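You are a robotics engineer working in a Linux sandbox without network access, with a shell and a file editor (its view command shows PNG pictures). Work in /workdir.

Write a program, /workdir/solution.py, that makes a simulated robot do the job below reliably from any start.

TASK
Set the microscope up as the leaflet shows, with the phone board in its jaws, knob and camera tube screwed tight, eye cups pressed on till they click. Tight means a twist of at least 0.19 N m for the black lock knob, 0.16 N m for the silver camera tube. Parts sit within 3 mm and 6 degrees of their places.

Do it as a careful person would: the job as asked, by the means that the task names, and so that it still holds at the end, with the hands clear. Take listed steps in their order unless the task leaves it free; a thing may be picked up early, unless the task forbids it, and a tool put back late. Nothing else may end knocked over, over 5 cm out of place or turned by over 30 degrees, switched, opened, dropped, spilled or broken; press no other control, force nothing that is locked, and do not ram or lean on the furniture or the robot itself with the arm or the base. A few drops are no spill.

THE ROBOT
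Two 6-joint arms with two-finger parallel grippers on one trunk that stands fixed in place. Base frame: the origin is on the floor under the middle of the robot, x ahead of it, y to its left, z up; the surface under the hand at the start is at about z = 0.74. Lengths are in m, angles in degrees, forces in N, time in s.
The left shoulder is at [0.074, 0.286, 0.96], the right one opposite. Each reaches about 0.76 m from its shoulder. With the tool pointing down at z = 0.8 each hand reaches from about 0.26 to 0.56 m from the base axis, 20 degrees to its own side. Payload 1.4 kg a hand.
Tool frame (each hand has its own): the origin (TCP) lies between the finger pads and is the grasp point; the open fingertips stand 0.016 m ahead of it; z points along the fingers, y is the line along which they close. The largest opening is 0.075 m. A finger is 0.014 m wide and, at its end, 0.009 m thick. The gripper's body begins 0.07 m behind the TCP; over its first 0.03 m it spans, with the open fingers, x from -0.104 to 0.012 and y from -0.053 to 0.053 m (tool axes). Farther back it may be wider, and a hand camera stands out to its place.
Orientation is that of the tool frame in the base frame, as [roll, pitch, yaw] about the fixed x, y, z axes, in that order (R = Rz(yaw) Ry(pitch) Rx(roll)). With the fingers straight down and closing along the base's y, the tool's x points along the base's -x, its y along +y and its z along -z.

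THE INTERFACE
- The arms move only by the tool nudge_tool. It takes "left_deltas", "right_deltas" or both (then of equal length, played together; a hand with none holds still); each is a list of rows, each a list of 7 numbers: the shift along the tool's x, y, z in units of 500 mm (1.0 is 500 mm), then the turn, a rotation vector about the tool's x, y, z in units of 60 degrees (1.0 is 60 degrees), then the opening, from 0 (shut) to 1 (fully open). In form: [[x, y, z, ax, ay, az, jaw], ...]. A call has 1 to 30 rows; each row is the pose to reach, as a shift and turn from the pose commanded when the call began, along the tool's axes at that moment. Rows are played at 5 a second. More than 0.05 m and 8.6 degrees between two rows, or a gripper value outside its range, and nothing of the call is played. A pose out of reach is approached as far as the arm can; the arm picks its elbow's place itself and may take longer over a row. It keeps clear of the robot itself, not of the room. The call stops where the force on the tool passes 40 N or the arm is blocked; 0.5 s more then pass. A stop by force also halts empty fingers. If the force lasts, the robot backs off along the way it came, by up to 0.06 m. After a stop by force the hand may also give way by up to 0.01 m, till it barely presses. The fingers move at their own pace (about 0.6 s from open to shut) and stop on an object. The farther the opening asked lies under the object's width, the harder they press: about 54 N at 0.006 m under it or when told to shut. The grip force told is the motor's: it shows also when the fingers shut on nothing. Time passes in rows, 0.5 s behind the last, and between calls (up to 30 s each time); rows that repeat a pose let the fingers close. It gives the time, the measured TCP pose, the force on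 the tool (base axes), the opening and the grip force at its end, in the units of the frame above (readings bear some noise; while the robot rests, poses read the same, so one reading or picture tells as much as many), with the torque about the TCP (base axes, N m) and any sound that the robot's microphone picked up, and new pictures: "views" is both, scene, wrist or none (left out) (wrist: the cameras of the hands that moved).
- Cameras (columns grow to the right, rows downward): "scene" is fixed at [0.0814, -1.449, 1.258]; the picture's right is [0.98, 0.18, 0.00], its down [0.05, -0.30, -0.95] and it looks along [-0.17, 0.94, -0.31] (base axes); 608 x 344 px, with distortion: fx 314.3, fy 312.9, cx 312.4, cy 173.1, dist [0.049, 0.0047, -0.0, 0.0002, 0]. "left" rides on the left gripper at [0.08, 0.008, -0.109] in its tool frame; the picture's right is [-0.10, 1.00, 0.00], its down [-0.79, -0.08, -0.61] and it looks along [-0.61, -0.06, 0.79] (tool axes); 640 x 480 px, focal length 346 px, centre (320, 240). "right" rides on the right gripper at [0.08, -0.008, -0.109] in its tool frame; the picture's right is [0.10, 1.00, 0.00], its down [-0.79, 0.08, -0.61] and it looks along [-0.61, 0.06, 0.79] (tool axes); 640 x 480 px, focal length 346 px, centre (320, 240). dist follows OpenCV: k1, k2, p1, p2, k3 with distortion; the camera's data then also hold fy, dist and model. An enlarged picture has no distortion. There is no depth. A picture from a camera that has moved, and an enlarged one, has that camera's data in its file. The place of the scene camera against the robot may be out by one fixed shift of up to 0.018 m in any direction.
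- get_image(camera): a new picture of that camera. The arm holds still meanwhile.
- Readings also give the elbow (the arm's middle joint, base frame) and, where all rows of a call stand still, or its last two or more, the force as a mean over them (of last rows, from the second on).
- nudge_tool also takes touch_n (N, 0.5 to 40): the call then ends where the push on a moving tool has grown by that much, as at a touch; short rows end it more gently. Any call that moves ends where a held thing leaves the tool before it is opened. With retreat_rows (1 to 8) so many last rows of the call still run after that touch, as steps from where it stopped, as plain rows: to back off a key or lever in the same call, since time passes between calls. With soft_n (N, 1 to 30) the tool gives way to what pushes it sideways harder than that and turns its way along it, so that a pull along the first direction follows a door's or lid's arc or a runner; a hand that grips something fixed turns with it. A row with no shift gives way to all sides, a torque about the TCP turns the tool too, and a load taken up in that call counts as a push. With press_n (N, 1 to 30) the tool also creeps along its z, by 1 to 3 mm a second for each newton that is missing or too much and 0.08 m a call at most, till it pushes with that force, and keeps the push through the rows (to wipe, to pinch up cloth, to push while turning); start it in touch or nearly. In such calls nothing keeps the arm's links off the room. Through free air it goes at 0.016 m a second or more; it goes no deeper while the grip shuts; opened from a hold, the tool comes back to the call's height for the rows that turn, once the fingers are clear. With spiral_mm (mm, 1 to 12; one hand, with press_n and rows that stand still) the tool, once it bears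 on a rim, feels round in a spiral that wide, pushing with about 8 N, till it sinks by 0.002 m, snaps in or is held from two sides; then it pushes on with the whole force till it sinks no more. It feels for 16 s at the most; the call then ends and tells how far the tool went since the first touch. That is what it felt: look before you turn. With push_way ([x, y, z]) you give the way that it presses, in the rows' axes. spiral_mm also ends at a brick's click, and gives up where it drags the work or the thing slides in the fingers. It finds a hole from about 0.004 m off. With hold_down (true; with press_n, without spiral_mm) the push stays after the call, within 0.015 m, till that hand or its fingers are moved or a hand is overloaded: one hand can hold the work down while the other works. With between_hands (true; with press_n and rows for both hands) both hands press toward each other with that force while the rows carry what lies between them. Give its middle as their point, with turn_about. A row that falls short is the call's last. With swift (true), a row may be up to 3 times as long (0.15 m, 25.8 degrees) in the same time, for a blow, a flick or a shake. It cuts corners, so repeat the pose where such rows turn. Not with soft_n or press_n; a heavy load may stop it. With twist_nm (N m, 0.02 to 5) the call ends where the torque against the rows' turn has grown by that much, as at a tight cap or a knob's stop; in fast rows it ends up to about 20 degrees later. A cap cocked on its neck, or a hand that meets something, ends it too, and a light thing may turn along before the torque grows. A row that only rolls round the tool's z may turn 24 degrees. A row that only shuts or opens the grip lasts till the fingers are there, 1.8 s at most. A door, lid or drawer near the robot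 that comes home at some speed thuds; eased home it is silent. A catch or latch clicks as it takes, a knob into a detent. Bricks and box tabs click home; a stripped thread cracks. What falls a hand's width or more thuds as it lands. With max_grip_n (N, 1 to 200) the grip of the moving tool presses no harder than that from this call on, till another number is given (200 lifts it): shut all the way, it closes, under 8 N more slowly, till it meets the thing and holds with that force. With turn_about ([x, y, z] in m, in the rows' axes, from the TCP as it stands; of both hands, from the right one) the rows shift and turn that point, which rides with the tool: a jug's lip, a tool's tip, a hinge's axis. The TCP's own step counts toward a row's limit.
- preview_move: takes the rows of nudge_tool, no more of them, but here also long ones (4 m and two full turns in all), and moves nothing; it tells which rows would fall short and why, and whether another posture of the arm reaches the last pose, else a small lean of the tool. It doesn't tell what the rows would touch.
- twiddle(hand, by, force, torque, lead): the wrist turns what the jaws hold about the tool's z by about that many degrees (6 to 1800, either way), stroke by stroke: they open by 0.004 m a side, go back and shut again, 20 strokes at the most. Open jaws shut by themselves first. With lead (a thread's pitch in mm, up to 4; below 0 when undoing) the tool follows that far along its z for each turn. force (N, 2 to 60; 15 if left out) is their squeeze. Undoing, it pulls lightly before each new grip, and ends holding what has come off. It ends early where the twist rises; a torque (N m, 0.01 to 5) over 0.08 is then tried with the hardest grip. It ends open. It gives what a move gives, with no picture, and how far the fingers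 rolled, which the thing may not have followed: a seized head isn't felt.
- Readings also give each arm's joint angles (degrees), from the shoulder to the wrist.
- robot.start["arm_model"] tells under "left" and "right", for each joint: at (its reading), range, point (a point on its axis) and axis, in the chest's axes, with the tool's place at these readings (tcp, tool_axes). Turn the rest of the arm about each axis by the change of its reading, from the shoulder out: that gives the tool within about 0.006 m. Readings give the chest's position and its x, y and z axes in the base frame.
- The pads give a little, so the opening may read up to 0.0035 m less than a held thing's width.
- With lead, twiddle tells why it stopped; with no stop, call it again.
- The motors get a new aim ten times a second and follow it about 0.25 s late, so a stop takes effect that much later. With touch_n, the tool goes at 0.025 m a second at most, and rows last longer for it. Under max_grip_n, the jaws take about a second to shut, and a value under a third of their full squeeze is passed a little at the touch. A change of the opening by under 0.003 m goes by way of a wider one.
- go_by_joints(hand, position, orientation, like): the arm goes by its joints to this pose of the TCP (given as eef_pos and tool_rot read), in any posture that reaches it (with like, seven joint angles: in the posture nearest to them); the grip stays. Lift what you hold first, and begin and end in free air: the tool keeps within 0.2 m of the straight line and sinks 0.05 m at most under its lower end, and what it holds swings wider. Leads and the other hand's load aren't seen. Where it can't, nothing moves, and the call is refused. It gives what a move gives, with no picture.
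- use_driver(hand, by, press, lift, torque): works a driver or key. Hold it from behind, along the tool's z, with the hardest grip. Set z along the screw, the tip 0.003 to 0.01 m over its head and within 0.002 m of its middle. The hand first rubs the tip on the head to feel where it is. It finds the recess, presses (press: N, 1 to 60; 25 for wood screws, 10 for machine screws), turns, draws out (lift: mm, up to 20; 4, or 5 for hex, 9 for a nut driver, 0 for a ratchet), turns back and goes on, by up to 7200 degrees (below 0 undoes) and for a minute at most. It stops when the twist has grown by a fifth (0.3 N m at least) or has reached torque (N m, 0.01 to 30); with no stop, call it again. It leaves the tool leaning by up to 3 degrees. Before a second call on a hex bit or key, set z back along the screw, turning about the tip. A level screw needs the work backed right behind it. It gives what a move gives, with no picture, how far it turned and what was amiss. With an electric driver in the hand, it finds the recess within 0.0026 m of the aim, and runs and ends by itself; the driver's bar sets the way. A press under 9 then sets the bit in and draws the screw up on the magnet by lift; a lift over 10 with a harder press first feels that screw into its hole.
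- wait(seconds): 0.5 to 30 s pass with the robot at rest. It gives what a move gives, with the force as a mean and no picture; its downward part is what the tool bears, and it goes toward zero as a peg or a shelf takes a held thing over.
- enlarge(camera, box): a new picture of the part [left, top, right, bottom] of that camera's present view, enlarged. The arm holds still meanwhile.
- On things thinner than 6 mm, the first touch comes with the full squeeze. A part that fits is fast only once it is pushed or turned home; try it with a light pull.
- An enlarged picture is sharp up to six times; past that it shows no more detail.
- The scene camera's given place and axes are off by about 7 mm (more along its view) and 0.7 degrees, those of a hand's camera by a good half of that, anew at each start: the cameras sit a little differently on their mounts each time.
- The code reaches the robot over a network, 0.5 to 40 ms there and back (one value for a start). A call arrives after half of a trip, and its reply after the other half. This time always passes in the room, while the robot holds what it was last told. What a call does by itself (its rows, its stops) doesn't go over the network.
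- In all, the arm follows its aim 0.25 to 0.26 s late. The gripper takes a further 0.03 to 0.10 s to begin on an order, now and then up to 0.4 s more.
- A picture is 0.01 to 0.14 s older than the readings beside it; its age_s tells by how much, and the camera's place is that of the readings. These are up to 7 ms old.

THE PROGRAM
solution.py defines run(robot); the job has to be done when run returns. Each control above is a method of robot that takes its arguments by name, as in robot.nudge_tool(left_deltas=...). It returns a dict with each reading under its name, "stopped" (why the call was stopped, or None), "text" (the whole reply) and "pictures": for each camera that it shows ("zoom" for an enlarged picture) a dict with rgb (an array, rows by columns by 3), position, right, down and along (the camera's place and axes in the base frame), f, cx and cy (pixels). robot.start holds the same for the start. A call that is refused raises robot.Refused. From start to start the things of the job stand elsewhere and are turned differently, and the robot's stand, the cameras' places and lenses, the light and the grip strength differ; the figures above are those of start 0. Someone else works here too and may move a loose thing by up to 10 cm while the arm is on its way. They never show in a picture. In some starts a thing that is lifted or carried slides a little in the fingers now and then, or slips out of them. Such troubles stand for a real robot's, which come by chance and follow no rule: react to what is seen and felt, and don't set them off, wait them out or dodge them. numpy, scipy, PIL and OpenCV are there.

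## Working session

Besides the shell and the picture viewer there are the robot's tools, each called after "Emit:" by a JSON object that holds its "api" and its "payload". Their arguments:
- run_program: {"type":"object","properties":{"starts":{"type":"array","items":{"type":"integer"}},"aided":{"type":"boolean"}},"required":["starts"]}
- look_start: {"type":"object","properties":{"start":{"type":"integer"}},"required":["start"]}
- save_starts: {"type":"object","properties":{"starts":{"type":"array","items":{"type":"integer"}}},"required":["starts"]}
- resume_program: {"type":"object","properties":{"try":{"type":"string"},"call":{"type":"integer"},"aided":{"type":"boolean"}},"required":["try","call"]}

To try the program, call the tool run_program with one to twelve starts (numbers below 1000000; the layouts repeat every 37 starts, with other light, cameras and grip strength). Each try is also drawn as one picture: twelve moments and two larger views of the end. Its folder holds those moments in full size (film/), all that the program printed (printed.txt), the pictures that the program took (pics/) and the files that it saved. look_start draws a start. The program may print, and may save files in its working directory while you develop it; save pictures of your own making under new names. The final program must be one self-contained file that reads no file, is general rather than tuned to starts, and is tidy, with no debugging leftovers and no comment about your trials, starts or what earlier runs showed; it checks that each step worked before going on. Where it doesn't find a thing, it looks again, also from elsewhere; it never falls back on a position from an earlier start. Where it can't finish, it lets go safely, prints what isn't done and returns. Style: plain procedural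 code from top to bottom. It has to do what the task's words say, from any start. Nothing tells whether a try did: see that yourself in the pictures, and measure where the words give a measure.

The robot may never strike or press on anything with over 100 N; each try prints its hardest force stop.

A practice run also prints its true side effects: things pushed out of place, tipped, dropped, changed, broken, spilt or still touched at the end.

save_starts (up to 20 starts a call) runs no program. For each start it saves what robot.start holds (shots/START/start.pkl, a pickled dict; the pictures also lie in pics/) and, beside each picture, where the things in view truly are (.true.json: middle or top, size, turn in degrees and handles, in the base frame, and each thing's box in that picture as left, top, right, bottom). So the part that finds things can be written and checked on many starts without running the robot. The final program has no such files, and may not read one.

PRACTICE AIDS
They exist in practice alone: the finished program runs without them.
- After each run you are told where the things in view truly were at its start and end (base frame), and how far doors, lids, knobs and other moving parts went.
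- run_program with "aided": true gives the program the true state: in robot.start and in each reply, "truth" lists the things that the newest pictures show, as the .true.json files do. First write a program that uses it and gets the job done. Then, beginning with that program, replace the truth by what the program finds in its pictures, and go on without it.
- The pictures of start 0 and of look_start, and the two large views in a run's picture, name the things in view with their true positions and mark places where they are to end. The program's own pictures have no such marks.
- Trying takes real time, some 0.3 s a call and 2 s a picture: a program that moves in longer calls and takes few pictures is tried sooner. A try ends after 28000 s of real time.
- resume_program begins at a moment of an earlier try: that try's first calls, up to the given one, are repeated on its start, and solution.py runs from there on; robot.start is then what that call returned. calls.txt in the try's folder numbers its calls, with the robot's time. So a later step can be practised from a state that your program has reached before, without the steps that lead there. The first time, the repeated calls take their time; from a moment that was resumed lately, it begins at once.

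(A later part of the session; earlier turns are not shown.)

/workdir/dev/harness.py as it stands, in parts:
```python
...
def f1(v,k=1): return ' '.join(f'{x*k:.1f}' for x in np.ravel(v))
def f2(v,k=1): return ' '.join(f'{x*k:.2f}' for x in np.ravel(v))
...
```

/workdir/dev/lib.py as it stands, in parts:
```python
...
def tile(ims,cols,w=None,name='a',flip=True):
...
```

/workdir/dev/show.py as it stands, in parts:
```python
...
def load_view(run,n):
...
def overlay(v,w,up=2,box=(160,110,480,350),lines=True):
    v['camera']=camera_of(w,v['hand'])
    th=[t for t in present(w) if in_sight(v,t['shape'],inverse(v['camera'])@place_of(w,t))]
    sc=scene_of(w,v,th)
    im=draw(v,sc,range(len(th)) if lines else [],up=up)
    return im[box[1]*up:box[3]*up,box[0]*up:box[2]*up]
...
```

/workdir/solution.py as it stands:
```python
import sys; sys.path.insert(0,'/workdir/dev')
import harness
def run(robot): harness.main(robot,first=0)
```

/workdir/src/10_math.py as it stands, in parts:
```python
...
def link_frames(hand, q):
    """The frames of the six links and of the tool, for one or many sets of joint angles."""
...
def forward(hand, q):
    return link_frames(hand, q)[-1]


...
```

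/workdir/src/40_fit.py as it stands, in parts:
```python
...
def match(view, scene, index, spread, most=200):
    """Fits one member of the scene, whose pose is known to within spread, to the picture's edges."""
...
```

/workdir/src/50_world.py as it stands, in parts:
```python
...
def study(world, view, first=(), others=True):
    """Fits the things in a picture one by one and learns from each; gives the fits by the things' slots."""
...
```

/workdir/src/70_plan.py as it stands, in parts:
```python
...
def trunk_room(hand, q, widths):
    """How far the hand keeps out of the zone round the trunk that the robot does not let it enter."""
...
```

```bash
cd /workdir; cat dev/lg.py; for s in 0 1 4 5 6 7; do echo "== $s"; grep -E "PRINT|FAILED|STATE|STOPPED|SOUND|SHORT|REFUSED|FAR" runs/042_start$s/log.txt | sed 's/Trying again: //; s/PRINT //; s/STATE //' | cut -c1-95 | awk '{k=$0; sub(/^[^\]]*\] /,"",k); if (k!=p) printf "%s; ", $0; p=k}' | sed 's/ [0-9]*s\]/]/g'; echo; done; tail -3 runs/042_start6/log.txt; cat runs/042_start6/printed.txt | tail
```

```text
"""lg.py RUN [from_call] [to_call] : compact log"""
import sys,re
L=open(f'/workdir/runs/{sys.argv[1]}/log.txt').read().split('\n'); a=int(sys.argv[2]) if len(sys.argv)>2 else 0; b=int(sys.argv[3]) if len(sys.argv)>3 else 1e9
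out=[];last=None;n=0
for l in L:
    m=re.match(r'\[(\d+) (\d+)s\] +(.*)',l)
    if m: n=int(m[1]); t=m[3].replace('np.float64','').replace("'",'')
    if not a<=n<=b: continue
    if not m: out.append(l[:200]); continue
    k=t.split(' ')[0]
    if k in('twist','h','trim','line_up','jaws','grip') and out: 
        out[-1]+=(' '+t.split(' ',1)[1] if k==last and k in('twist','h') else ' | '+t)
    else: out.append(f'{n} {t[:200]}')
    last=k
print('\n'.join(out))
== 0
[2] SHORT ar as the arm can: row 1 (row 1: the arm would meet the robot's body; short by 0.0; [2] FAR -61.0 13.2 -29.1 -6.0 0.2 15.6 None; [83] s0 missing []; [86] SHORT ar as the arm can: row 17 (row 17: the arm would meet the robot's body; short b; [87] the plate is not where it was.; [94] SHORT ar as the arm can: row 11 (row 11: the arm would meet the robot's body; short b; [106] SHORT ar as the arm can: row 6 (row 6: the arm would meet the robot's body; short by; [106] FAR 0.2 8.2 2.3 -9.8 0.9 0.6 None; [107] FAR 0.4 7.2 0.7 -7.2 -0.1 1.0 None; [108] FAR -0.3 4.4 2.2 -7.6 0.9 -0.3 None; [127] SHORT ar as the arm can: row 9 (row 9: the arm would meet the robot's body; short by; [127] FAR 0.0 5.2 1.6 -6.3 0.6 0.4 None; [138] SHORT ar as the arm can: row 18 (row 18: the arm would meet the robot's body; short ; [140] SHORT ar as the arm can: row 6 (row 6: the arm would meet the robot's body; short by; [140] FAR 0.3 8.7 3.7 -11.6 0.9 0.9 None; [141] FAR 0.9 7.6 2.3 -9.2 -0.2 1.6 None; [142] FAR 0.1 4.3 5.2 -9.4 1.1 0.1 None; [143] FAR 1.3 -0.7 7.2 -6.8 0.1 2.5 None; [150] no way was found to bring the plate to its place.; [150] FAILED plate Trouble('no way was found to bring the plate to its place'); [150] s1 after failed plate; [297] the lamp did not get to its place.; [539] s4 after lamp; [542] SHORT ar as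 the arm can: row 10 (row 10: the arm would meet the robot's body; short; [543] the fingers did not get round the column.; [545] FAR -0.2 -6.1 3.3 3.3 1.1 0.9 None; [560] SHORT ar as the arm can: row 11 (row 11: the arm would meet the robot's body; short; [561] the fingers did not get round the column.; [578] SHORT ar as the arm can: row 10 (row 10: the arm would meet the robot's body; short; [579] the fingers did not get round the column.; [581] FAR 1.5 -7.0 -1.2 6.6 3.4 -0.1 None; [597] SHORT ar as the arm can: row 12 (row 12: the arm would meet the robot's body; short; [598] the fingers did not get round the column.; [610] SHORT r as the arm can: row 9 (row 9: the arm would meet the robot's body; short by; [610] FAR -4.1 6.9 5.4 -9.2 3.9 57.8 None; [614] SHORT r as the arm can: row 10 (row 10: the arm would meet the robot's body; short ; [614] FAR 0.3 3.1 4.0 -6.5 0.7 0.3 None; [615] the fingers did not get round the column.; [630] SHORT ar as the arm can: row 12 (row 12: the arm would meet the robot's body; short; [631] the fingers did not get round the column.; [645] SHORT r as the arm can: row 12 (row 12: the arm would meet the robot's body; short ; [646] the fingers did not get round the column.; [655] SHORT r as the arm can: row 12 (row 12: the arm would meet the robot's body; short ; [656] FAILED column Trouble('the fingers did not get round the column'); [656] s5 after failed column; 
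== 1
[88] s0 missing []; [109] s1 after plate; [130] the jaw is not where it was.; [166] s2 after jaw; [194] s3 after board; [209] SOUND ['heard: thud, thud']; [214] the lamp is not where it was.; [317] the lamp was not found.; [331] the lamp is not where it was.; [413] FAILED lamp Trouble('the lamp was not found'); [413] s4 after failed lamp; [428] the column is not where it was.; [449] the fingers did not get round the column.; [464] the base is not where it was.; [504] FAILED column Trouble('the base is not where it was'); [508] SHORT r as the arm can: row 1 (row 1: the arm can't take that pose from this postur; [509] FAR -0.3 -0.4 2.0 -7.0 -0.2 0.1 None; [510] FAR -0.3 -0.4 1.9 -6.7 -0.2 0.1 None; [510] s5 after failed column; [512] FAR -6.6 -0.9 10.0 -6.2 -6.0 -0.9 None; 
== 4
[80] s0 missing []; [107] s1 after plate; [136] the jaw is not where it was.; [238] FAILED jaw Trouble('the jaw is not where it was'); [238] s2 after failed jaw; [298] FAR 7.2 1.7 0.7 -15.5 -25.7 11.7 None; [300] STOPPED stopped in row 7 (left hand): the arm was blocked; the commanded pose is no; [302] FAR 6.0 2.9 -0.1 -15.0 -26.5 9.5 None; [302] the arm found no free way.; [304] STOPPED stopped in row 7 (left hand): the arm was blocked; the commanded pose is no; [307] the base is not where it was.; [316] the base was not found.; [322] FAILED lamp Trouble('the base was not found');     try: G['do_step'](w,*step); dump(w,f's{i+1}'); say(f's{i+1} after',step[0]); [327] s4 after failed lamp; [327] FAILED column Traceback (most recent call last):;     try: G['do_step'](w,*step); dump(w,f's{i+1}'); say(f's{i+1} after',step[0]); [333] s5 after failed column; 
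== 5
[77] s0 missing []; [96] s1 after plate; [101] SHORT r as the arm can: row 1 (row 1: the arm would meet the robot's body; short by ; [101] FAR 4.5 14.4 -2.3 -14.4 2.9 4.6 None; [102] FAR 6.3 8.2 2.9 -16.6 3.3 7.6 None; [102] the fingers did not get round the jaw.; [103] FAR 3.4 9.7 -1.3 -10.8 3.1 6.3 None; [202] no way was found to bring the jaw to its place.; [202] FAILED jaw Trouble('no way was found to bring the jaw to its place'); [202] s2 after failed jaw; [346] s4 after lamp; [359] the base is not where it was.; [429] FAILED column Trouble('the base is not where it was');     try: G['do_step'](w,*step); dump(w,f's{i+1}'); say(f's{i+1} after',step[0]); [434] s5 after failed column; 
== 6
[82] s0 missing []; 
== 7
[82] s0 missing []; [99] s1 after plate; [176] s2 after jaw; [191] s3 after board; [232] the base is not where it was.; [264] SOUND ['heard: thud, thud']; [268] the lamp is not where it was.; [376] the lamp was not found.; [472] FAILED lamp Trouble('the lamp was not found'); [472] s4 after failed lamp; [513] the base is not where it was.; [524] STOPPED stopped in row 20 (right hand): the held thing left the tool; the commanded; [524] SOUND ['heard: thud']; [545] the fingers did not close on the column as they should.; [554] the column is not where it was.; [575] the fingers did not close on the column as they should.; [600] FAILED column Trouble('the fingers did not close on the column as they should'); [600] s5 after failed column; 
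[82 691s] SWAP False
[82 693s] MOVE plate None
[82 699s] SHOVE plate None
```

```bash
cd /workdir && free -g | head -2; for s in 3 8 9 10 16 19; do echo "== $s"; grep -E "PRINT|FAILED|STATE|STOPPED|SOUND|REFUSED" runs/042_start$s/log.txt | sed 's/Trying again: //; s/PRINT //; s/STATE //; s/ after [a-z]*$//' | cut -c1-75 | awk '{k=$0; sub(/^[^\]]*\] /,"",k); if (k!=p) printf "%s; ", $0; p=k}' ; echo; done; python dev/lg.py 042_start9 345 385; python dev/lg.py 042_start19 315 345
```

```text
               total        used        free      shared  buff/cache   available
Mem:               3           0           2           0           0           3
== 3
[77 679s] s0 missing []; [96 763s] s1; [181 1133s] s2; [205 1213s] s3; [465 2312s] the lamp did not get to its place.; [1310 5025s] s4; [1354 5163s] s5; [1374 5229s] s6; [1390 5287s] s7; [1413 5353s] STOPPED stopped in row 5 (right hand): the torque grew by the ; [1502 5716s] STOPPED stopped in row 8 (right hand): the torque grew by the ; [1511 5737s] s8; [1529 5791s] s9; [1588 6052s] STOPPED stopped in row 20 (right hand): the torque grew by the; [1595 6068s] s10; [1615 6136s] s11; [1688 6385s] s12; [1702 6446s] SOUND ['heard: snap']; [1734 6557s] s13; 
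== 8
[77 683s] s0 missing []; [95 761s] s1; [126 875s] the fingers did not close on the jaw as they should.; [227 1385s] s2; [262 1493s] s3; [266 1538s] the fingers did not get round the lamp.; [387 2101s] s4; [401 2162s] s5; [420 2226s] s6; [436 2286s] s7; [536 2676s] STOPPED stopped in row 4 (right hand): the torque grew by the a; [553 2707s] s8; [569 2761s] s9; [592 2848s] the fingers did not get round the tube.; [641 3081s] s10; [660 3151s] s11; [694 3271s] s12; [707 3334s] SOUND ['heard: snap']; [735 3452s] s13; 
== 9
[131 938s] s0 missing []; [150 1007s] s1; [209 1223s] s2; [226 1285s] s3; [230 1313s] the lamp is not where it was.; [346 1820s] s4; [357 1875s] the base is not where it was.; [427 2203s] FAILED column Trouble('the base is not where it was');     try: G['do_step'](w,*step); dump(w,f's{i+1}'); say(f's{i+1} after',step; [432 2217s] s5 after failed column; 
== 10
[86 693s] s0 missing []; [102 779s] s1; [144 1450s] no way was found to bring the jaw to its place.; [192 2337s] FAILED jaw Trouble('no way was found to bring the jaw to its pl; [192 2337s] s2 after failed jaw; [196 2383s] the fingers did not get round the lamp.; [359 2981s] the lamp did not get to its place.; [779 4461s] the base is not where it was.; [809 4598s] FAILED lamp Trouble('the base is not where it was'); [834 4690s] s4 after failed lamp; [834 4690s] FAILED column Traceback (most recent call last):;     try: G['do_step'](w,*step); dump(w,f's{i+1}'); say(f's{i+1} after',step; [834 4690s] s5 after failed column; 
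== 16
[79 674s] s0 missing []; [85 699s] the fingers did not close on the plate as they should.; [95 768s] the fingers did not get round the plate.; [144 938s] s1; [217 1199s] s2; [240 1291s] s3; [493 2695s] no way was found to bring the lamp to its place.; [493 2867s] FAILED lamp Trouble('no way was found to bring the lamp to its ; [493 2867s] s4 after failed lamp; [513 2951s] s5; [534 3026s] s6; [549 3087s] s7; [583 3237s] STOPPED stopped in row 16 (right hand): the torque grew by the ; [632 3417s] STOPPED stopped in row 9 (right hand): the torque grew by the a; [694 3625s] s8; [698 3639s] the fingers did not get round the body.; [745 3787s] s9; [810 4020s] s10; [840 4106s] s11; [920 4377s] s12; [954 4500s] SOUND ['heard: snap']; [1000 4645s] s13; 
== 19
[88 739s] s0 missing ['stand']; [106 826s] s1; [160 1051s] s2; [179 1131s] s3; [316 1728s] s4; [327 1785s] the base is not where it was.; [397 2148s] FAILED column Trouble('the base is not where it was'); [403 2168s] s5 after failed column; 
345 follow 45.0 off(world) -0.8 -0.8 -1.9 ang 0.5 F 0.0 -0.6 -2.1
346 look lamp 0.65/1.8 [1.0 0.7 0.6 | 2.2 -0.4 0.8] err -12.1 -9.3 1.8
346 STATE s4 after lamp
346 MOVE knob (right, (1.26), 549.1 -246.1 rest 0, tilt, 0, 12.3 63.8 55.3 55.3 88.2 -65.9)
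346 MOVE body (right, (0.46), 477.7 -358.8 rest 0, tilt, 0, -5.8 50.8 69.0 54.6 88.7 -9.7)
346 MOVE column (left, (1.8), 320.9 321.3 rest 0, tilt, 60, -32.0 -7.0 156.9 1.9 33.4 -52.9)
350 look column 0.79/2.0 [3.9 -0.2 0.1 | 0.0 -0.3 -1.7] err 9.1 -2.4 -0.9
351 follow 37.0 off(world) -1.2 -1.2 -1.0 ang 0.5 F -0.1 1.8 2.0 | jaws 29.7 56.3
353 follow 30.0 off(world) -3.7 -2.1 -2.7 ang 0.8 F 0.6 0.7 -6.0 | grip (0.77, slid, 4.2)
354 look column 0.77/1.1 [0.8 -1.2 1.9 | -0.3 -0.3 -0.3] err 8.8 -2.5 1.5
354 MOVE column (left, (0.89), goal, tilt, 60, 56.5 60.7 51.4 23.6 129.7 32.9) | grip (0.90, slid, 0.3)
357 look base None
357 PRINT Trying again: the base is not where it was.
357 FIND AGAIN base
362 look base 0.80/0.6 err -12.9 -8.4 0.2
362 MOVE column (left, (0.88), goal, tilt, 60, 56.6 60.2 52.2 23.3 129.9 33.4) | grip (0.89, slid, 0.2)
367 look base None
367 PRINT Trying again: the base is not where it was.
367 FIND AGAIN base
372 look base 0.82/0.3 err -12.5 -7.8 0.2
372 MOVE column (left, (0.87), goal, tilt, 60, 56.5 60.1 52.3 23.3 130.0 33.5) | grip (0.89, slid, 6.2)
377 look base None ; column 0.88/0.7 [-0.2 1.9 -2.1 | 0.9 0.0 0.1] err -10.4 -10.9 -0.8
377 PRINT Trying again: the base is not where it was.
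377 FIND AGAIN base
382 look base 0.83/0.3 err -12.6 -7.6 0.1
382 MOVE column (left, (0.86), goal, tilt, 61, 56.6 59.3 54.1 21.3 130.4 32.7)
315 follow 45.0 off(world) -1.7 0.4 -3.4 ang 0.7 F -0.2 -0.4 -2.4
316 look lamp 0.50/1.2 [-0.5 -0.1 0.3 | 1.7 -0.5 1.2] err 7.6 -0.5 1.4
316 STATE s4 after lamp
316 MOVE sleeve (right, (2.3), 559.7 -306.1 rest 0, tilt, 22, 1.4 54.0 69.7 46.2 107.6 56.2)
316 MOVE body (right, (0.79), 456.9 -353.6 rest 0, tilt, 0, -6.2 48.6 74.7 59.4 89.3 -12.4)
316 MOVE eyepiece (right, (1.02), 518.3 -145.7 rest 0, tilt, 22, 21.0 58.5 61.1 63.5 111.1 92.1)
316 MOVE eyepiece (left, (0.75), 245.4 102.4 rest 0, tilt, 0, 42.8 23.6 124.5 32.6 90.9 36.1)
316 MOVE column (left, (1.35), 603.9 161.1 rest 0, tilt, 53, 9.0 40.7 90.4 2.2 64.3 -21.8)
321 look column 0.71/0.8 [-1.2 -0.3 0.6 | 0.1 -0.0 0.4] err 6.6 1.8 -1.0
322 follow 37.0 off(world) -0.8 0.0 -0.5 ang 0.2 F -6.8 1.2 0.7 | jaws 29.6 55.7
324 follow 30.0 off(world) -2.8 2.0 -7.6 ang 1.2 F -1.5 0.5 -6.1 | grip (0.71, slid, 1.0)
325 look column 0.71/1.2 [-0.3 -1.6 -0.0 | -1.1 0.1 0.0] err 6.5 3.3 0.4
325 MOVE column (left, (0.67), goal, tilt, 51, 54.5 54.7 57.8 21.1 63.7 -22.3) | grip (0.66, slid, 0.6)
327 look base None
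327 PRINT Trying again: the base is not where it was.
327 FIND AGAIN base
332 look base 0.79/0.5 err 6.3 -0.7 -0.1
332 MOVE column (left, (0.67), goal, tilt, 51, 54.6 54.7 58.1 20.9 64.1 -22.1) | grip (0.70, slid, 0.5)
337 look base None
337 PRINT Trying again: the base is not where it was.
337 FIND AGAIN base
342 look base 0.81/0.3 err 5.9 -0.7 -0.1
342 MOVE column (left, (0.67), goal, tilt, 51, 54.7 54.6 58.3 20.7 64.2 -21.9)
```

```bash
cd /workdir && cat > dev/sh.py <<'E'
"""sh.py [-w|-m|-z] S:n S:n .. (run prefix from env R): views with belief after study"""
import sys; sys.path.insert(0,'/workdir/dev')
from show import *
a=sys.argv[1:]; box=(0,0,640,480)
if a[0][0]=='-': box={'-m':(140,70,500,340),'-z':(200,130,440,310),'-w':box}[a[0]]; a=a[1:]
ims=[]
for x in a:
    s,n=x.split(':'); raw=n.endswith('r'); n=n.rstrip('r'); run=s if 'start' in s else f"{os.environ['R']}_start{s}"
    v,w=load_view(run,n); study(w,v,[t for t in w['things'] if t['on'] and not t['fitted']])
    ims.append((x,overlay(v,w,1 if box[2]==640 else 2,box,not raw)))
tile(ims,min(len(ims),3),400)
E
R=042 python dev/sh.py 9:357 19:327 7:232 1:464 10:779 4:307
```

```text
(no output)
```

View /workdir/tmp/a.png

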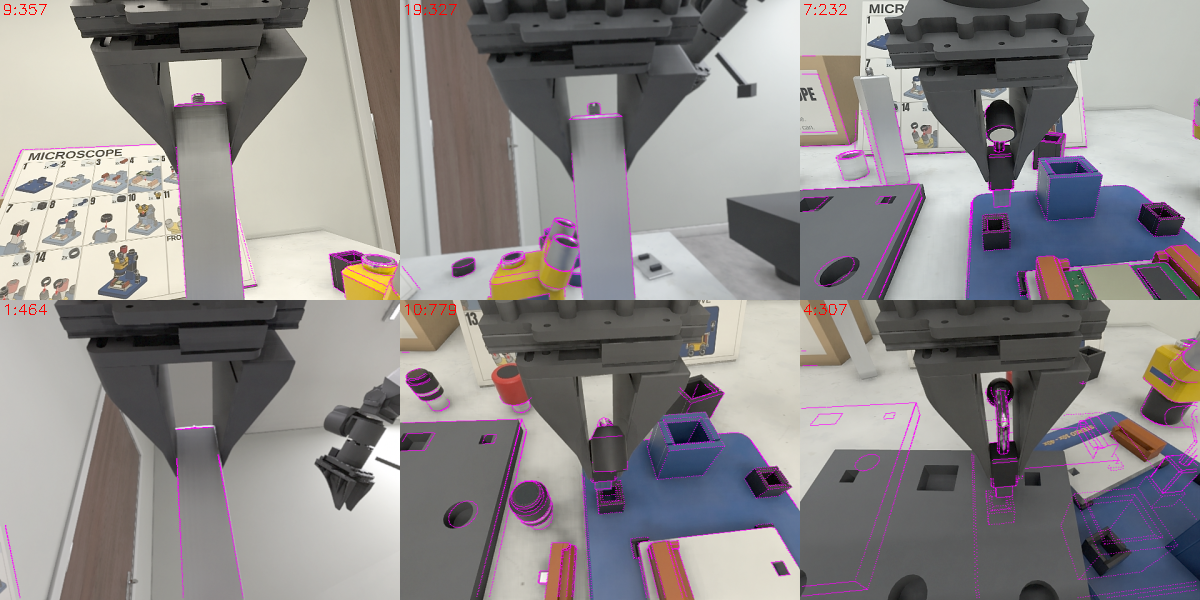

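```bash
cd /workdir && python dev/lg.py 042_start1 194 215 | cut -c1-210; python dev/lg.py 042_start7 191 268 | cut -c1-210; grep -E "MOVE|SHOVE|ASIDE" runs/042_start3/log.txt | sed -n '12,60p' | sed 's/np.float64//g; s/[(),]//g' | tr -d "'" | cut -c1-70 | awk '{print $1,$4,$5,$6,$7,$8,$9,$10,$11,$12}' | tr '\n' ';'
```

```text
194 look board 0.48/1.2 [0.7 -0.3 0.2 | -0.7 1.6 -0.0] err 0.1 -15.6 0.6
194 STATE s3 after board
194 MOVE lamp None
194 MOVE lamp (left, (12.72), 632.6 71.1 rest 52, tilt, 30, 23.3 73.8 38.2 44.5 103.9 20.5)
199 look lamp 0.57/1.2 [-0.4 0.4 -1.5 | 0.1 -0.5 0.3] err 12.6 -18.4 -1.1
200 follow 37.0 off(world) -5.2 0.4 1.9 ang 1.1 F -9.7 3.7 1.4 | trim -2.0 -1.9 -1.7 | jaws 17.1 56.0
203 follow 30.0 off(world) -1.3 0.9 -4.1 ang 0.4 F -1.6 1.0 -2.2 | grip (0.60, slid, 4.0)
204 look lamp 0.60/1.4 [0.1 2.0 -0.0 | 0.7 0.2 0.1] err 14.4 -18.4 -0.8
204 MOVE lamp (left, (11.69), 290.0 413.3 rest 68, tilt, 46, 1.6 21.9 145.2 20.0 137.1 92.9) | grip (0.67, slid, 0.2)
207 look 
208 follow 23.0 off(world) 0.5 -0.7 -1.0 ang 0.6 F 0.4 0.6 1.7
209 SOUND [heard: thud, thud] | jaws 28.7 0.2
210 follow 45.0 off(world) -1.4 1.0 -0.9 ang 0.6 F -0.1 1.8 -2.9
211 look lamp 0.07/0.9 [-1.2 -0.1 -0.1 | -0.0 -0.3 -0.7] err -413.3 259.3 -4.5
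211 MOVE lamp (left, (8.41), 289.5 412.6 rest 68, tilt, 24, 7.8 23.6 144.4 20.1 114.8 -80.8)
214 look lamp 0.06/2.9 [-7.2 -0.5 1.0 | -0.4 -0.7 0.5] err -413.8 259.1 -4.2
214 PRINT Trying again: the lamp is not where it was.
214 FIND AGAIN lamp
191 look board 0.69/1.2 [-0.0 0.1 0.3 | -0.3 2.4 0.2] err 6.4 13.5 0.4
191 STATE s3 after board
191 MOVE lamp (left, (14.16), 408.0 12.2 rest 89, tilt, 16, 43.5 50.1 82.0 44.6 71.3 -84.8)
191 MOVE lamp (left, (14.44), 383.9 276.4 rest 69, tilt, 13, 1.7 31.8 114.8 18.8 91.6 27.6)
196 look lamp 0.60/0.5 [0.1 -0.1 -0.5 | -0.8 -0.1 -0.0] err 2.1 12.1 -0.0
197 follow 37.0 off(world) 0.8 0.3 -0.2 ang 0.3 F 2.0 0.3 1.4 | jaws 16.6 58.7
199 follow 30.0 off(world) -2.6 3.0 -4.1 ang 0.8 F 0.0 -0.7 -2.5 | grip (0.69, slid, 0.9)
200 look lamp 0.71/1.2 [-0.1 0.2 -0.1 | 0.2 1.1 -0.1] err 2.3 12.2 1.2
200 MOVE lamp (left, (12.02), 265.1 517.3 rest 90, tilt, 16, -41.9 25.1 127.5 28.4 72.3 -97.7) | grip (0.75, slid, 0.8)
202 look 
203 follow 23.0 off(world) -0.2 0.7 3.3 ang 0.4 F -0.9 0.6 6.9 | jaws 28.6 0.0
205 follow 45.0 off(world) -3.5 -2.6 -1.6 ang 0.9 F 0.4 -0.4 -2.7
206 look lamp 0.66/0.7 [0.1 -0.6 1.0 | -0.0 0.2 -0.1] err -15.2 10.8 -0.1
206 MOVE lamp (left, (8.99), 264.8 517.0 rest 90, tilt, 38, -23.7 27.5 129.5 24.9 126.1 102.4)
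209 look lamp 0.65/1.1 [1.2 0.3 0.3 | 1.0 -0.6 0.0] err -15.9 11.7 -0.2
210 follow 37.0 off(world) 0.8 -0.4 -0.7 ang 0.2 F 0.1 -0.7 2.2 | jaws 17.0 59.0
212 follow 30.0 off(world) -2.7 -2.1 -2.1 ang 0.8 F 0.7 -0.1 -4.1 | grip (0.58, slid, 1.8) | grip (0.60, slid, 1.9)
213 look lamp 0.58/0.9 [0.7 0.0 -0.8 | 0.1 -0.7 -0.0] err -14.6 10.2 0.8
213 MOVE lamp (left, (5.76), 548.5 219.8 rest 0, tilt, 52, -9.4 72.6 54.1 61.6 36.1 82.0) | grip (0.60, slid, 0.9)
215 look tray 0.91/1.5 [-0.1 -0.9 -0.4 | 0.0 0.1 -0.4] | line_up miss 0.82
219 follow 11.0 off(world) 1.2 -1.0 0.1 ang 0.8 F -4.6 -1.7 0.7 | h -1.8 -1.8
220 follow 2.2 off(world) 2.3 -0.7 3.1 ang 0.9 F 0.8 1.1 0.9 | h -2.8 | jaws 28.5 0.1
222 follow 45.0 off(world) -1.6 -1.1 -2.2 ang 0.8 F -8.5 -3.0 1.1
223 look lamp 0.56/2.0 [0.2 0.4 -3.8 | 3.6 -0.8 -0.4] err -7.0 21.7 0.9
223 MOVE lamp (left, (0.74), 549.2 219.5 rest 3, tilt, 34, 11.4 40.0 99.7 3.9 93.2 15.6)
225 look lamp 0.68/1.9 [0.9 -0.5 -2.6 | -0.2 0.4 0.1] err -7.0 20.3 -1.3
226 follow 37.0 off(world) -4.0 -0.1 -2.9 ang 0.6 F -6.3 -0.2 1.6 | trim -1.9 -1.4 -0.7 | jaws 16.3 58.6
229 follow 41.0 off(world) -2.6 0.7 -5.1 ang 0.8 F -0.6 0.3 -3.6 | grip (0.56, slid, 6.4) | grip (0.57, slid, 6.5)
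230 look lamp 0.55/1.1 [-0.1 4.2 1.0 | 1.9 0.3 -0.4] err -4.9 23.3 0.5
230 MOVE lamp (left, (0.33), goal, tilt, 28, 44.6 61.5 52.3 42.7 106.3 47.9) | grip (0.56, slid, 0.2) | grip (0.56, slid, 0.2)
232 look base 0.31/3.1 err 6.3 15.9 0.2
232 PRINT Trying again: the base is not where it was.
232 FIND AGAIN base
237 look base 0.79/0.3 err 5.5 15.8 0.2
237 MOVE lamp (left, (0.32), goal, tilt, 28, 44.3 61.3 52.9 42.4 106.3 48.0) | grip (0.56, slid, 0.2) | grip (0.56, slid, 0.2)
242 look base 0.77/4.5 err 6.2 17.4 0.2 | line_up miss 3.26
249 follow 11.0 off(world) 1.7 0.2 0.3 ang 0.3 F 0.4 -0.7 0.9 | h 4.4 4.4
250 follow 8.4 off(world) 2.1 -0.4 4.0 ang 0.4 F 1.1 0.4 2.6 | h -2.0 | jaws 28.4 0.0
252 follow 45.0 off(world) -0.9 0.7 -3.9 ang 0.5 F 5.7 -5.8 -0.5
253 look lamp 0.50/1.1 [-0.9 -0.1 0.0 | -0.4 -0.9 1.0] err 5.2 17.7 1.8
253 MOVE lamp (left, (19.62), 384.2 276.0 rest 69, tilt, 13, 1.9 31.6 115.0 18.4 91.4 27.8)
255 look lamp 0.75/1.2 [1.8 -0.3 0.8 | -0.0 0.5 0.2] err -7.9 16.9 -0.3
256 follow 37.0 off(world) -0.4 2.4 -0.6 ang 0.5 F -3.0 -0.5 0.9 | trim 0.3 0.3 -0.2 | jaws 16.4 58.7
259 follow 30.0 off(world) -4.5 0.0 -2.9 ang 0.9 F -0.4 -0.7 -2.6 | grip (0.65, slid, 0.9)
260 look lamp 0.68/0.7 [0.3 -0.1 0.2 | 0.1 -0.3 0.0] err -8.3 17.5 -0.1
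260 MOVE lamp (left, (19.01), 237.5 496.7 rest 68, tilt, 14, -39.7 19.4 134.4 19.0 74.8 -64.6) | grip (0.74, slid, 0.6)
262 look 
263 follow 23.0 off(world) 0.1 1.6 4.7 ang 0.5 F -2.0 0.4 8.0
264 SOUND [heard: thud, thud] | jaws 28.7 0.1
265 follow 45.0 off(world) -2.3 -2.6 -1.8 ang 0.9 F -0.3 -0.8 -3.5
266 look lamp 0.04/1.6 [4.3 0.2 0.8 | -0.1 -1.9 -1.1] err -198.2 554.8 -50.9
266 MOVE lamp (left, (16.13), 237.3 498.5 rest 69, tilt, 17, -24.4 33.6 120.1 33.1 101.8 -48.6)
268 look lamp 0.05/1.3 [-4.3 0.6 -0.2 | 0.7 1.0 0.5] err -198.2 554.8 -50.9
268 PRINT Trying again: the lamp is not where it was.
268 FIND AGAIN lamp
[181 board right 2.04 294.2 -312.8 rest 0 tilt 8;[187 board right 0.31 goal tilt 8 40.1 40.7 92.6;[205 lamp left 13.75 332.4 522.3 rest 89 tilt 2;[205 lamp left 15.21 288.7 225.9 rest 90 tilt 15;[214 lamp left 12.04 319.7 443.4 rest 90 tilt 1;[221 lamp left 13.82 319.3 442.9 rest 89 tilt 1;[227 lamp left 11.9 319.7 443.4 rest 90 tilt 1;[233 lamp left 13.95 319.0 444.0 rest 90 tilt 1;[239 lamp left 12.0 319.7 443.4 rest 90 tilt 1;[245 lamp left 13.98 319.7 444.0 rest 91 tilt 1;[251 lamp left 11.81 319.7 443.4 rest 90 tilt 1;[257 lamp left 13.96 319.5 442.6 rest 91 tilt 1;[263 lamp left 11.88 319.7 443.4 rest 90 tilt 1;[269 lamp left 13.96 319.8 444.9 rest 89 tilt 0;[275 lamp left 11.89 319.7 443.4 rest 90 tilt 0;[281 lamp left 13.99 319.7 443.4 rest 90 tilt 1;[287 lamp left 11.88 319.7 443.4 rest 90 tilt 1;[293 lamp left 13.95 320.3 443.5 rest 90 tilt 1;[299 lamp left 12.03 319.7 443.4 rest 90 tilt 1;[305 lamp left 8.92 318.8 443.4 rest 88 tilt 44;[311 lamp left 2.17 goal tilt 45 19.0 42.7 109.1;[320 lamp left 15.01 288.6 225.6 rest 89 tilt 22;[327 lamp left 12.49 439.7 443.4 rest 90 tilt 23;[333 lamp left 14.03 439.5 443.9 rest 89 tilt 1;[339 lamp left 12.13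 319.7 443.4 rest 90 tilt 1;[345 lamp left 14.1 319.0 444.7 rest 90 tilt 0;[351 lamp left 12.15 319.7 443.4 rest 90 tilt 1;[357 lamp left 14.16 320.3 443.9 rest 91 tilt 2;[363 lamp left 12.1 319.7 443.4 rest 90 tilt 0;[369 lamp left 14.11 318.9 442.4 rest 89 tilt 0;[375 lamp left 12.11 319.7 443.4 rest 90 tilt 1;[381 lamp left 14.18 319.3 443.9 rest 89 tilt 1;[387 lamp left 12.14 319.7 443.4 rest 90 tilt 1;[393 lamp left 14.2 320.5 444.2 rest 90 tilt 1;[399 lamp left 12.17 319.7 443.4 rest 90 tilt 1;[405 lamp left 14.16 319.6 444.3 rest 89 tilt 1;[411 lamp left 12.1 319.7 443.4 rest 90 tilt 1;[417 lamp left 14.22 318.7 444.1 rest 90 tilt 1;[423 lamp left 12.15 319.7 443.4 rest 90 tilt 1;[429 lamp left 14.14 319.0 444.2 rest 90 tilt 1;[435 lamp left 12.15 319.7 443.4 rest 90 tilt 1;[441 lamp left 14.19 319.2 442.9 rest 91 tilt 1;[447 lamp left 12.13 319.7 443.4 rest 90 tilt 2;[453 lamp left 14.27 319.0 443.8 rest 91 tilt 1;[459 lamp left 12.22 319.7 443.4 rest 90 tilt 2;[465 lamp left 14.3 320.1 443.9 rest 91 tilt 1;[471 lamp left 12.12 319.7 443.4 rest 90 tilt 1;[477 lamp left 14.26 320.2 444.2 rest 90 tilt 1;[483 lamp left 12.19 319.7 443.4 rest 90 tilt 1;
```

```bash
cd /workdir && grep -h "SHORT" runs/042_start*/log.txt | sed 's/.*(row [0-9]*: //' | cut -c1-70 | sed 's/short by 0\.00[0-9].*/<10mm/; s/short by .*/more/' | sort | uniq -c; cat > tmp/t40.py <<'E'
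import sys,re; sys.path.insert(0,'/workdir/dev')
from harness import *
for s in sys.argv[1:]:
    rec={r[0]:r for r in pickle.load(open(f'/workdir/runs/042_start{s}/rec.pkl','rb'))}
    seen=0
    for l in open(f'/workdir/runs/042_start{s}/log.txt'):
        m=re.match(r'\[(\d+) .*SHORT.*\(row (\d+): the arm would meet.*short by ([\d.]+) m',l)
        if m and int(m[1]) in rec and int(m[1])>5:
            n,h,A,read,load,F,Tq,width=rec[int(m[1])]; A=np.vstack([*A]); r=trunk_room(h,A,width); rr=trunk_room(h,read[None],width)[0]; T=forward(h,read)
            fr=link_frames(h,read)
            if abs(A[-1]-read).max()>1.6: print(s,n,h[0],'row',m[2],'/',len(A),'short',m[3],'w',f1(width,1e3),'room aim min',f1(r.min(),1e3),'last',f1(r[-1],1e3),'read',f1(rr,1e3),'tcp',f1(T[:3,3],1e3),'z',f2(T[:3,2]),'x',f2(T[:3,0]),'q',f1(read))
E
python tmp/t40.py 0 5 16 8 10 3 | head -32
```

```text
      1 joint 4 at its end (1 is at the shoulder); <10mm
      7 the arm can't take that pose from this posture; more
     28 the arm would meet the robot's body; <10mm
      1 the arm would meet the robot's body; more
0 86 r row 17 / 17 short 0.006 w 72.0 room aim min 2.3 last 2.3 read 7.1 tcp 226.7 -325.2 807.6 z -0.05 0.12 -0.99 x -0.27 0.95 0.13 q -25.1 4.2 146.0 35.2 84.8 48.7
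0 94 r row 11 / 12 short 0.007 w 0.0 room aim min 4.8 last 4.8 read 22.2 tcp 226.5 -399.6 814.5 z -0.04 -0.02 -1.00 x 0.09 1.00 -0.02 q -39.7 2.8 142.8 35.5 92.3 55.6
0 106 r row 6 / 13 short 0.004 w 0.0 room aim min 0.9 last 0.9 read 6.1 tcp 169.7 -454.6 787.9 z -0.02 0.01 -1.00 x -0.99 0.13 0.02 q -46.0 9.5 144.2 27.3 90.4 -38.7
0 127 r row 9 / 13 short 0.005 w 0.0 room aim min 2.3 last 2.3 read 5.9 tcp 170.5 -458.8 774.9 z -0.04 -0.04 -1.00 x -1.00 0.07 0.04 q -44.1 12.6 145.4 22.4 93.2 -39.8
0 138 r row 18 / 18 short 0.005 w 0.0 room aim min 3.5 last 3.5 read 7.4 tcp 169.9 -458.5 803.3 z -0.02 -0.00 -1.00 x -1.00 0.03 0.02 q -45.4 6.3 143.0 31.6 91.0 -43.4
0 140 r row 6 / 13 short 0.006 w 0.0 room aim min -2.5 last -2.5 read 8.1 tcp 171.3 -458.8 792.6 z -0.01 0.00 -1.00 x -1.00 0.03 0.01 q -45.6 8.5 143.8 28.5 90.4 -43.9
0 542 r row 10 / 14 short 0.005 w 45.7 room aim min -0.8 last -0.8 read 11.5 tcp 197.1 183.8 868.1 z -0.49 0.84 -0.25 x 0.08 -0.24 -0.97 q 58.8 36.9 113.9 -32.5 31.5 -21.6
0 560 r row 11 / 14 short 0.005 w 45.7 room aim min 0.3 last 0.3 read 9.3 tcp 195.4 187.8 869.7 z -0.46 0.81 -0.37 x 0.13 -0.35 -0.93 q 60.8 34.5 108.6 -15.2 37.3 -28.3
0 578 r row 10 / 14 short 0.006 w 45.7 room aim min -4.5 last -4.5 read 10.8 tcp 199.1 184.4 861.5 z -0.50 0.86 -0.13 x 0.01 -0.14 -0.99 q 57.5 42.7 116.7 -53.9 27.9 -10.5
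0 597 r row 12 / 15 short 0.006 w 45.7 room aim min -2.2 last -2.2 read 8.9 tcp 193.6 188.4 874.6 z -0.43 0.76 -0.49 x 0.19 -0.46 -0.87 q 62.8 33.2 102.4 0.4 43.4 -33.2
0 610 l row 9 / 19 short 0.004 w 39.6 room aim min 18.1 last 28.6 read 36.8 tcp 168.1 245.1 940.0 z 0.04 -0.07 -1.00 x -0.82 0.57 -0.07 q 26.6 -27.7 134.0 70.1 87.5 -8.5
0 614 l row 10 / 14 short 0.006 w 39.6 room aim min 5.9 last 5.9 read 21.1 tcp 182.5 215.3 879.2 z 0.03 0.01 -1.00 x -0.89 -0.45 -0.03 q 22.9 -19.2 143.5 54.5 91.1 49.6
0 630 r row 12 / 15 short 0.003 w 45.7 room aim min -2.5 last -2.5 read 7.3 tcp 192.7 193.2 875.9 z -0.39 0.70 -0.60 x 0.23 -0.56 -0.80 q 65.0 34.7 94.3 13.4 49.6 -36.1
0 645 l row 12 / 14 short 0.004 w 39.6 room aim min 0.2 last 0.2 read 4.6 tcp 183.2 207.8 869.8 z 0.02 -0.01 -1.00 x 0.90 0.44 0.02 q 53.9 -27.9 151.1 55.6 90.7 -100.3
0 655 l row 12 / 14 short 0.005 w 45.6 room aim min -0.4 last -0.4 read 6.6 tcp 185.1 210.5 881.0 z -0.04 0.11 -0.99 x -0.43 0.89 0.12 q 44.3 -6.4 135.5 57.0 92.9 -19.9
5 101 l row 1 / 14 short 0.008 w 61.8 room aim min -1.0 last 35.5 read 5.7 tcp 310.1 385.0 807.3 z 0.50 -0.07 -0.86 x -0.81 0.30 -0.50 q -22.4 -1.4 152.5 1.7 75.2 -37.6
16 94 r row 13 / 15 short 0.005 w 72.2 room aim min -1.8 last -1.8 read 9.6 tcp 244.1 -325.3 765.9 z 0.06 -0.10 -0.99 x -0.68 0.72 -0.11 q -11.2 9.5 150.9 15.1 94.9 35.2
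16 106 r row 13 / 15 short 0.006 w 72.2 room aim min -2.0 last -2.0 read 10.2 tcp 243.5 -325.7 765.9 z 0.06 -0.10 -0.99 x -0.68 0.72 -0.11 q -11.5 9.6 150.7 15.4 94.8 35.0
16 118 r row 13 / 15 short 0.006 w 72.2 room aim min -2.4 last -2.4 read 8.7 tcp 242.3 -325.4 765.8 z 0.06 -0.10 -0.99 x -0.68 0.72 -0.11 q -11.5 9.2 151.3 15.0 94.7 34.9
16 309 r row 27 / 27 short 0.009 w 0.2 room aim min 4.3 last 4.3 read 14.2 tcp 204.4 -32.5 805.2 z 0.10 -0.21 -0.97 x -0.80 -0.59 0.05 q 63.7 34.2 103.3 51.0 100.8 27.8
8 265 r row 12 / 15 short 0.003 w 28.3 room aim min -5.1 last -5.1 read 8.9 tcp 226.5 280.4 777.2 z -0.39 0.54 -0.74 x 0.54 -0.52 -0.66 q 68.0 72.8 40.5 40.9 55.7 -57.1
8 276 l row 7 / 8 short 0.016 w 36.4 room aim min 5.6 last 5.6 read 14.7 tcp 216.2 307.5 827.3 z 0.06 -0.20 -0.98 x -0.49 0.85 -0.20 q -1.3 -14.0 152.4 38.3 78.3 -61.0
10 83 l row 8 / 14 short 0.008 w 74.9 room aim min 10.7 last 10.7 read 35.5 tcp 177.0 293.6 933.8 z -0.01 -0.04 -1.00 x -0.97 -0.25 0.02 q -4.2 -24.4 134.4 70.6 87.6 10.3
10 162 r row 6 / 14 short 0.006 w 0.0 room aim min -2.7 last -2.7 read 6.2 tcp 263.9 15.4 801.6 z 0.15 -0.14 -0.98 x 0.54 -0.82 0.20 q 67.5 41.2 93.3 49.6 101.0 -55.7
10 195 l row 10 / 14 short 0.003 w 34.0 room aim min 0.2 last 0.2 read 3.3 tcp 204.3 269.7 771.9 z -0.05 0.16 -0.99 x -0.46 0.87 0.17 q 29.0 12.4 150.2 24.5 96.8 -32.9
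10 203 l row 8 / 18 short 0.006 w 34.0 room aim min 12.3 last 17.1 read 21.9 tcp 169.3 287.9 942.1 z 0.11 -0.01 -0.99 x -0.96 -0.26 -0.10 q -0.4 -33.9 136.2 71.3 89.4 14.5
10 205 l row 2 / 10 short 0.005 w 34.0 room aim min 14.9 last 17.1 read 27.3 tcp 173.2 305.8 943.4 z 0.12 -0.04 -0.99 x -0.98 0.15 -0.12 q -2.6 -33.0 135.4 70.9 87.2 -11.4
```

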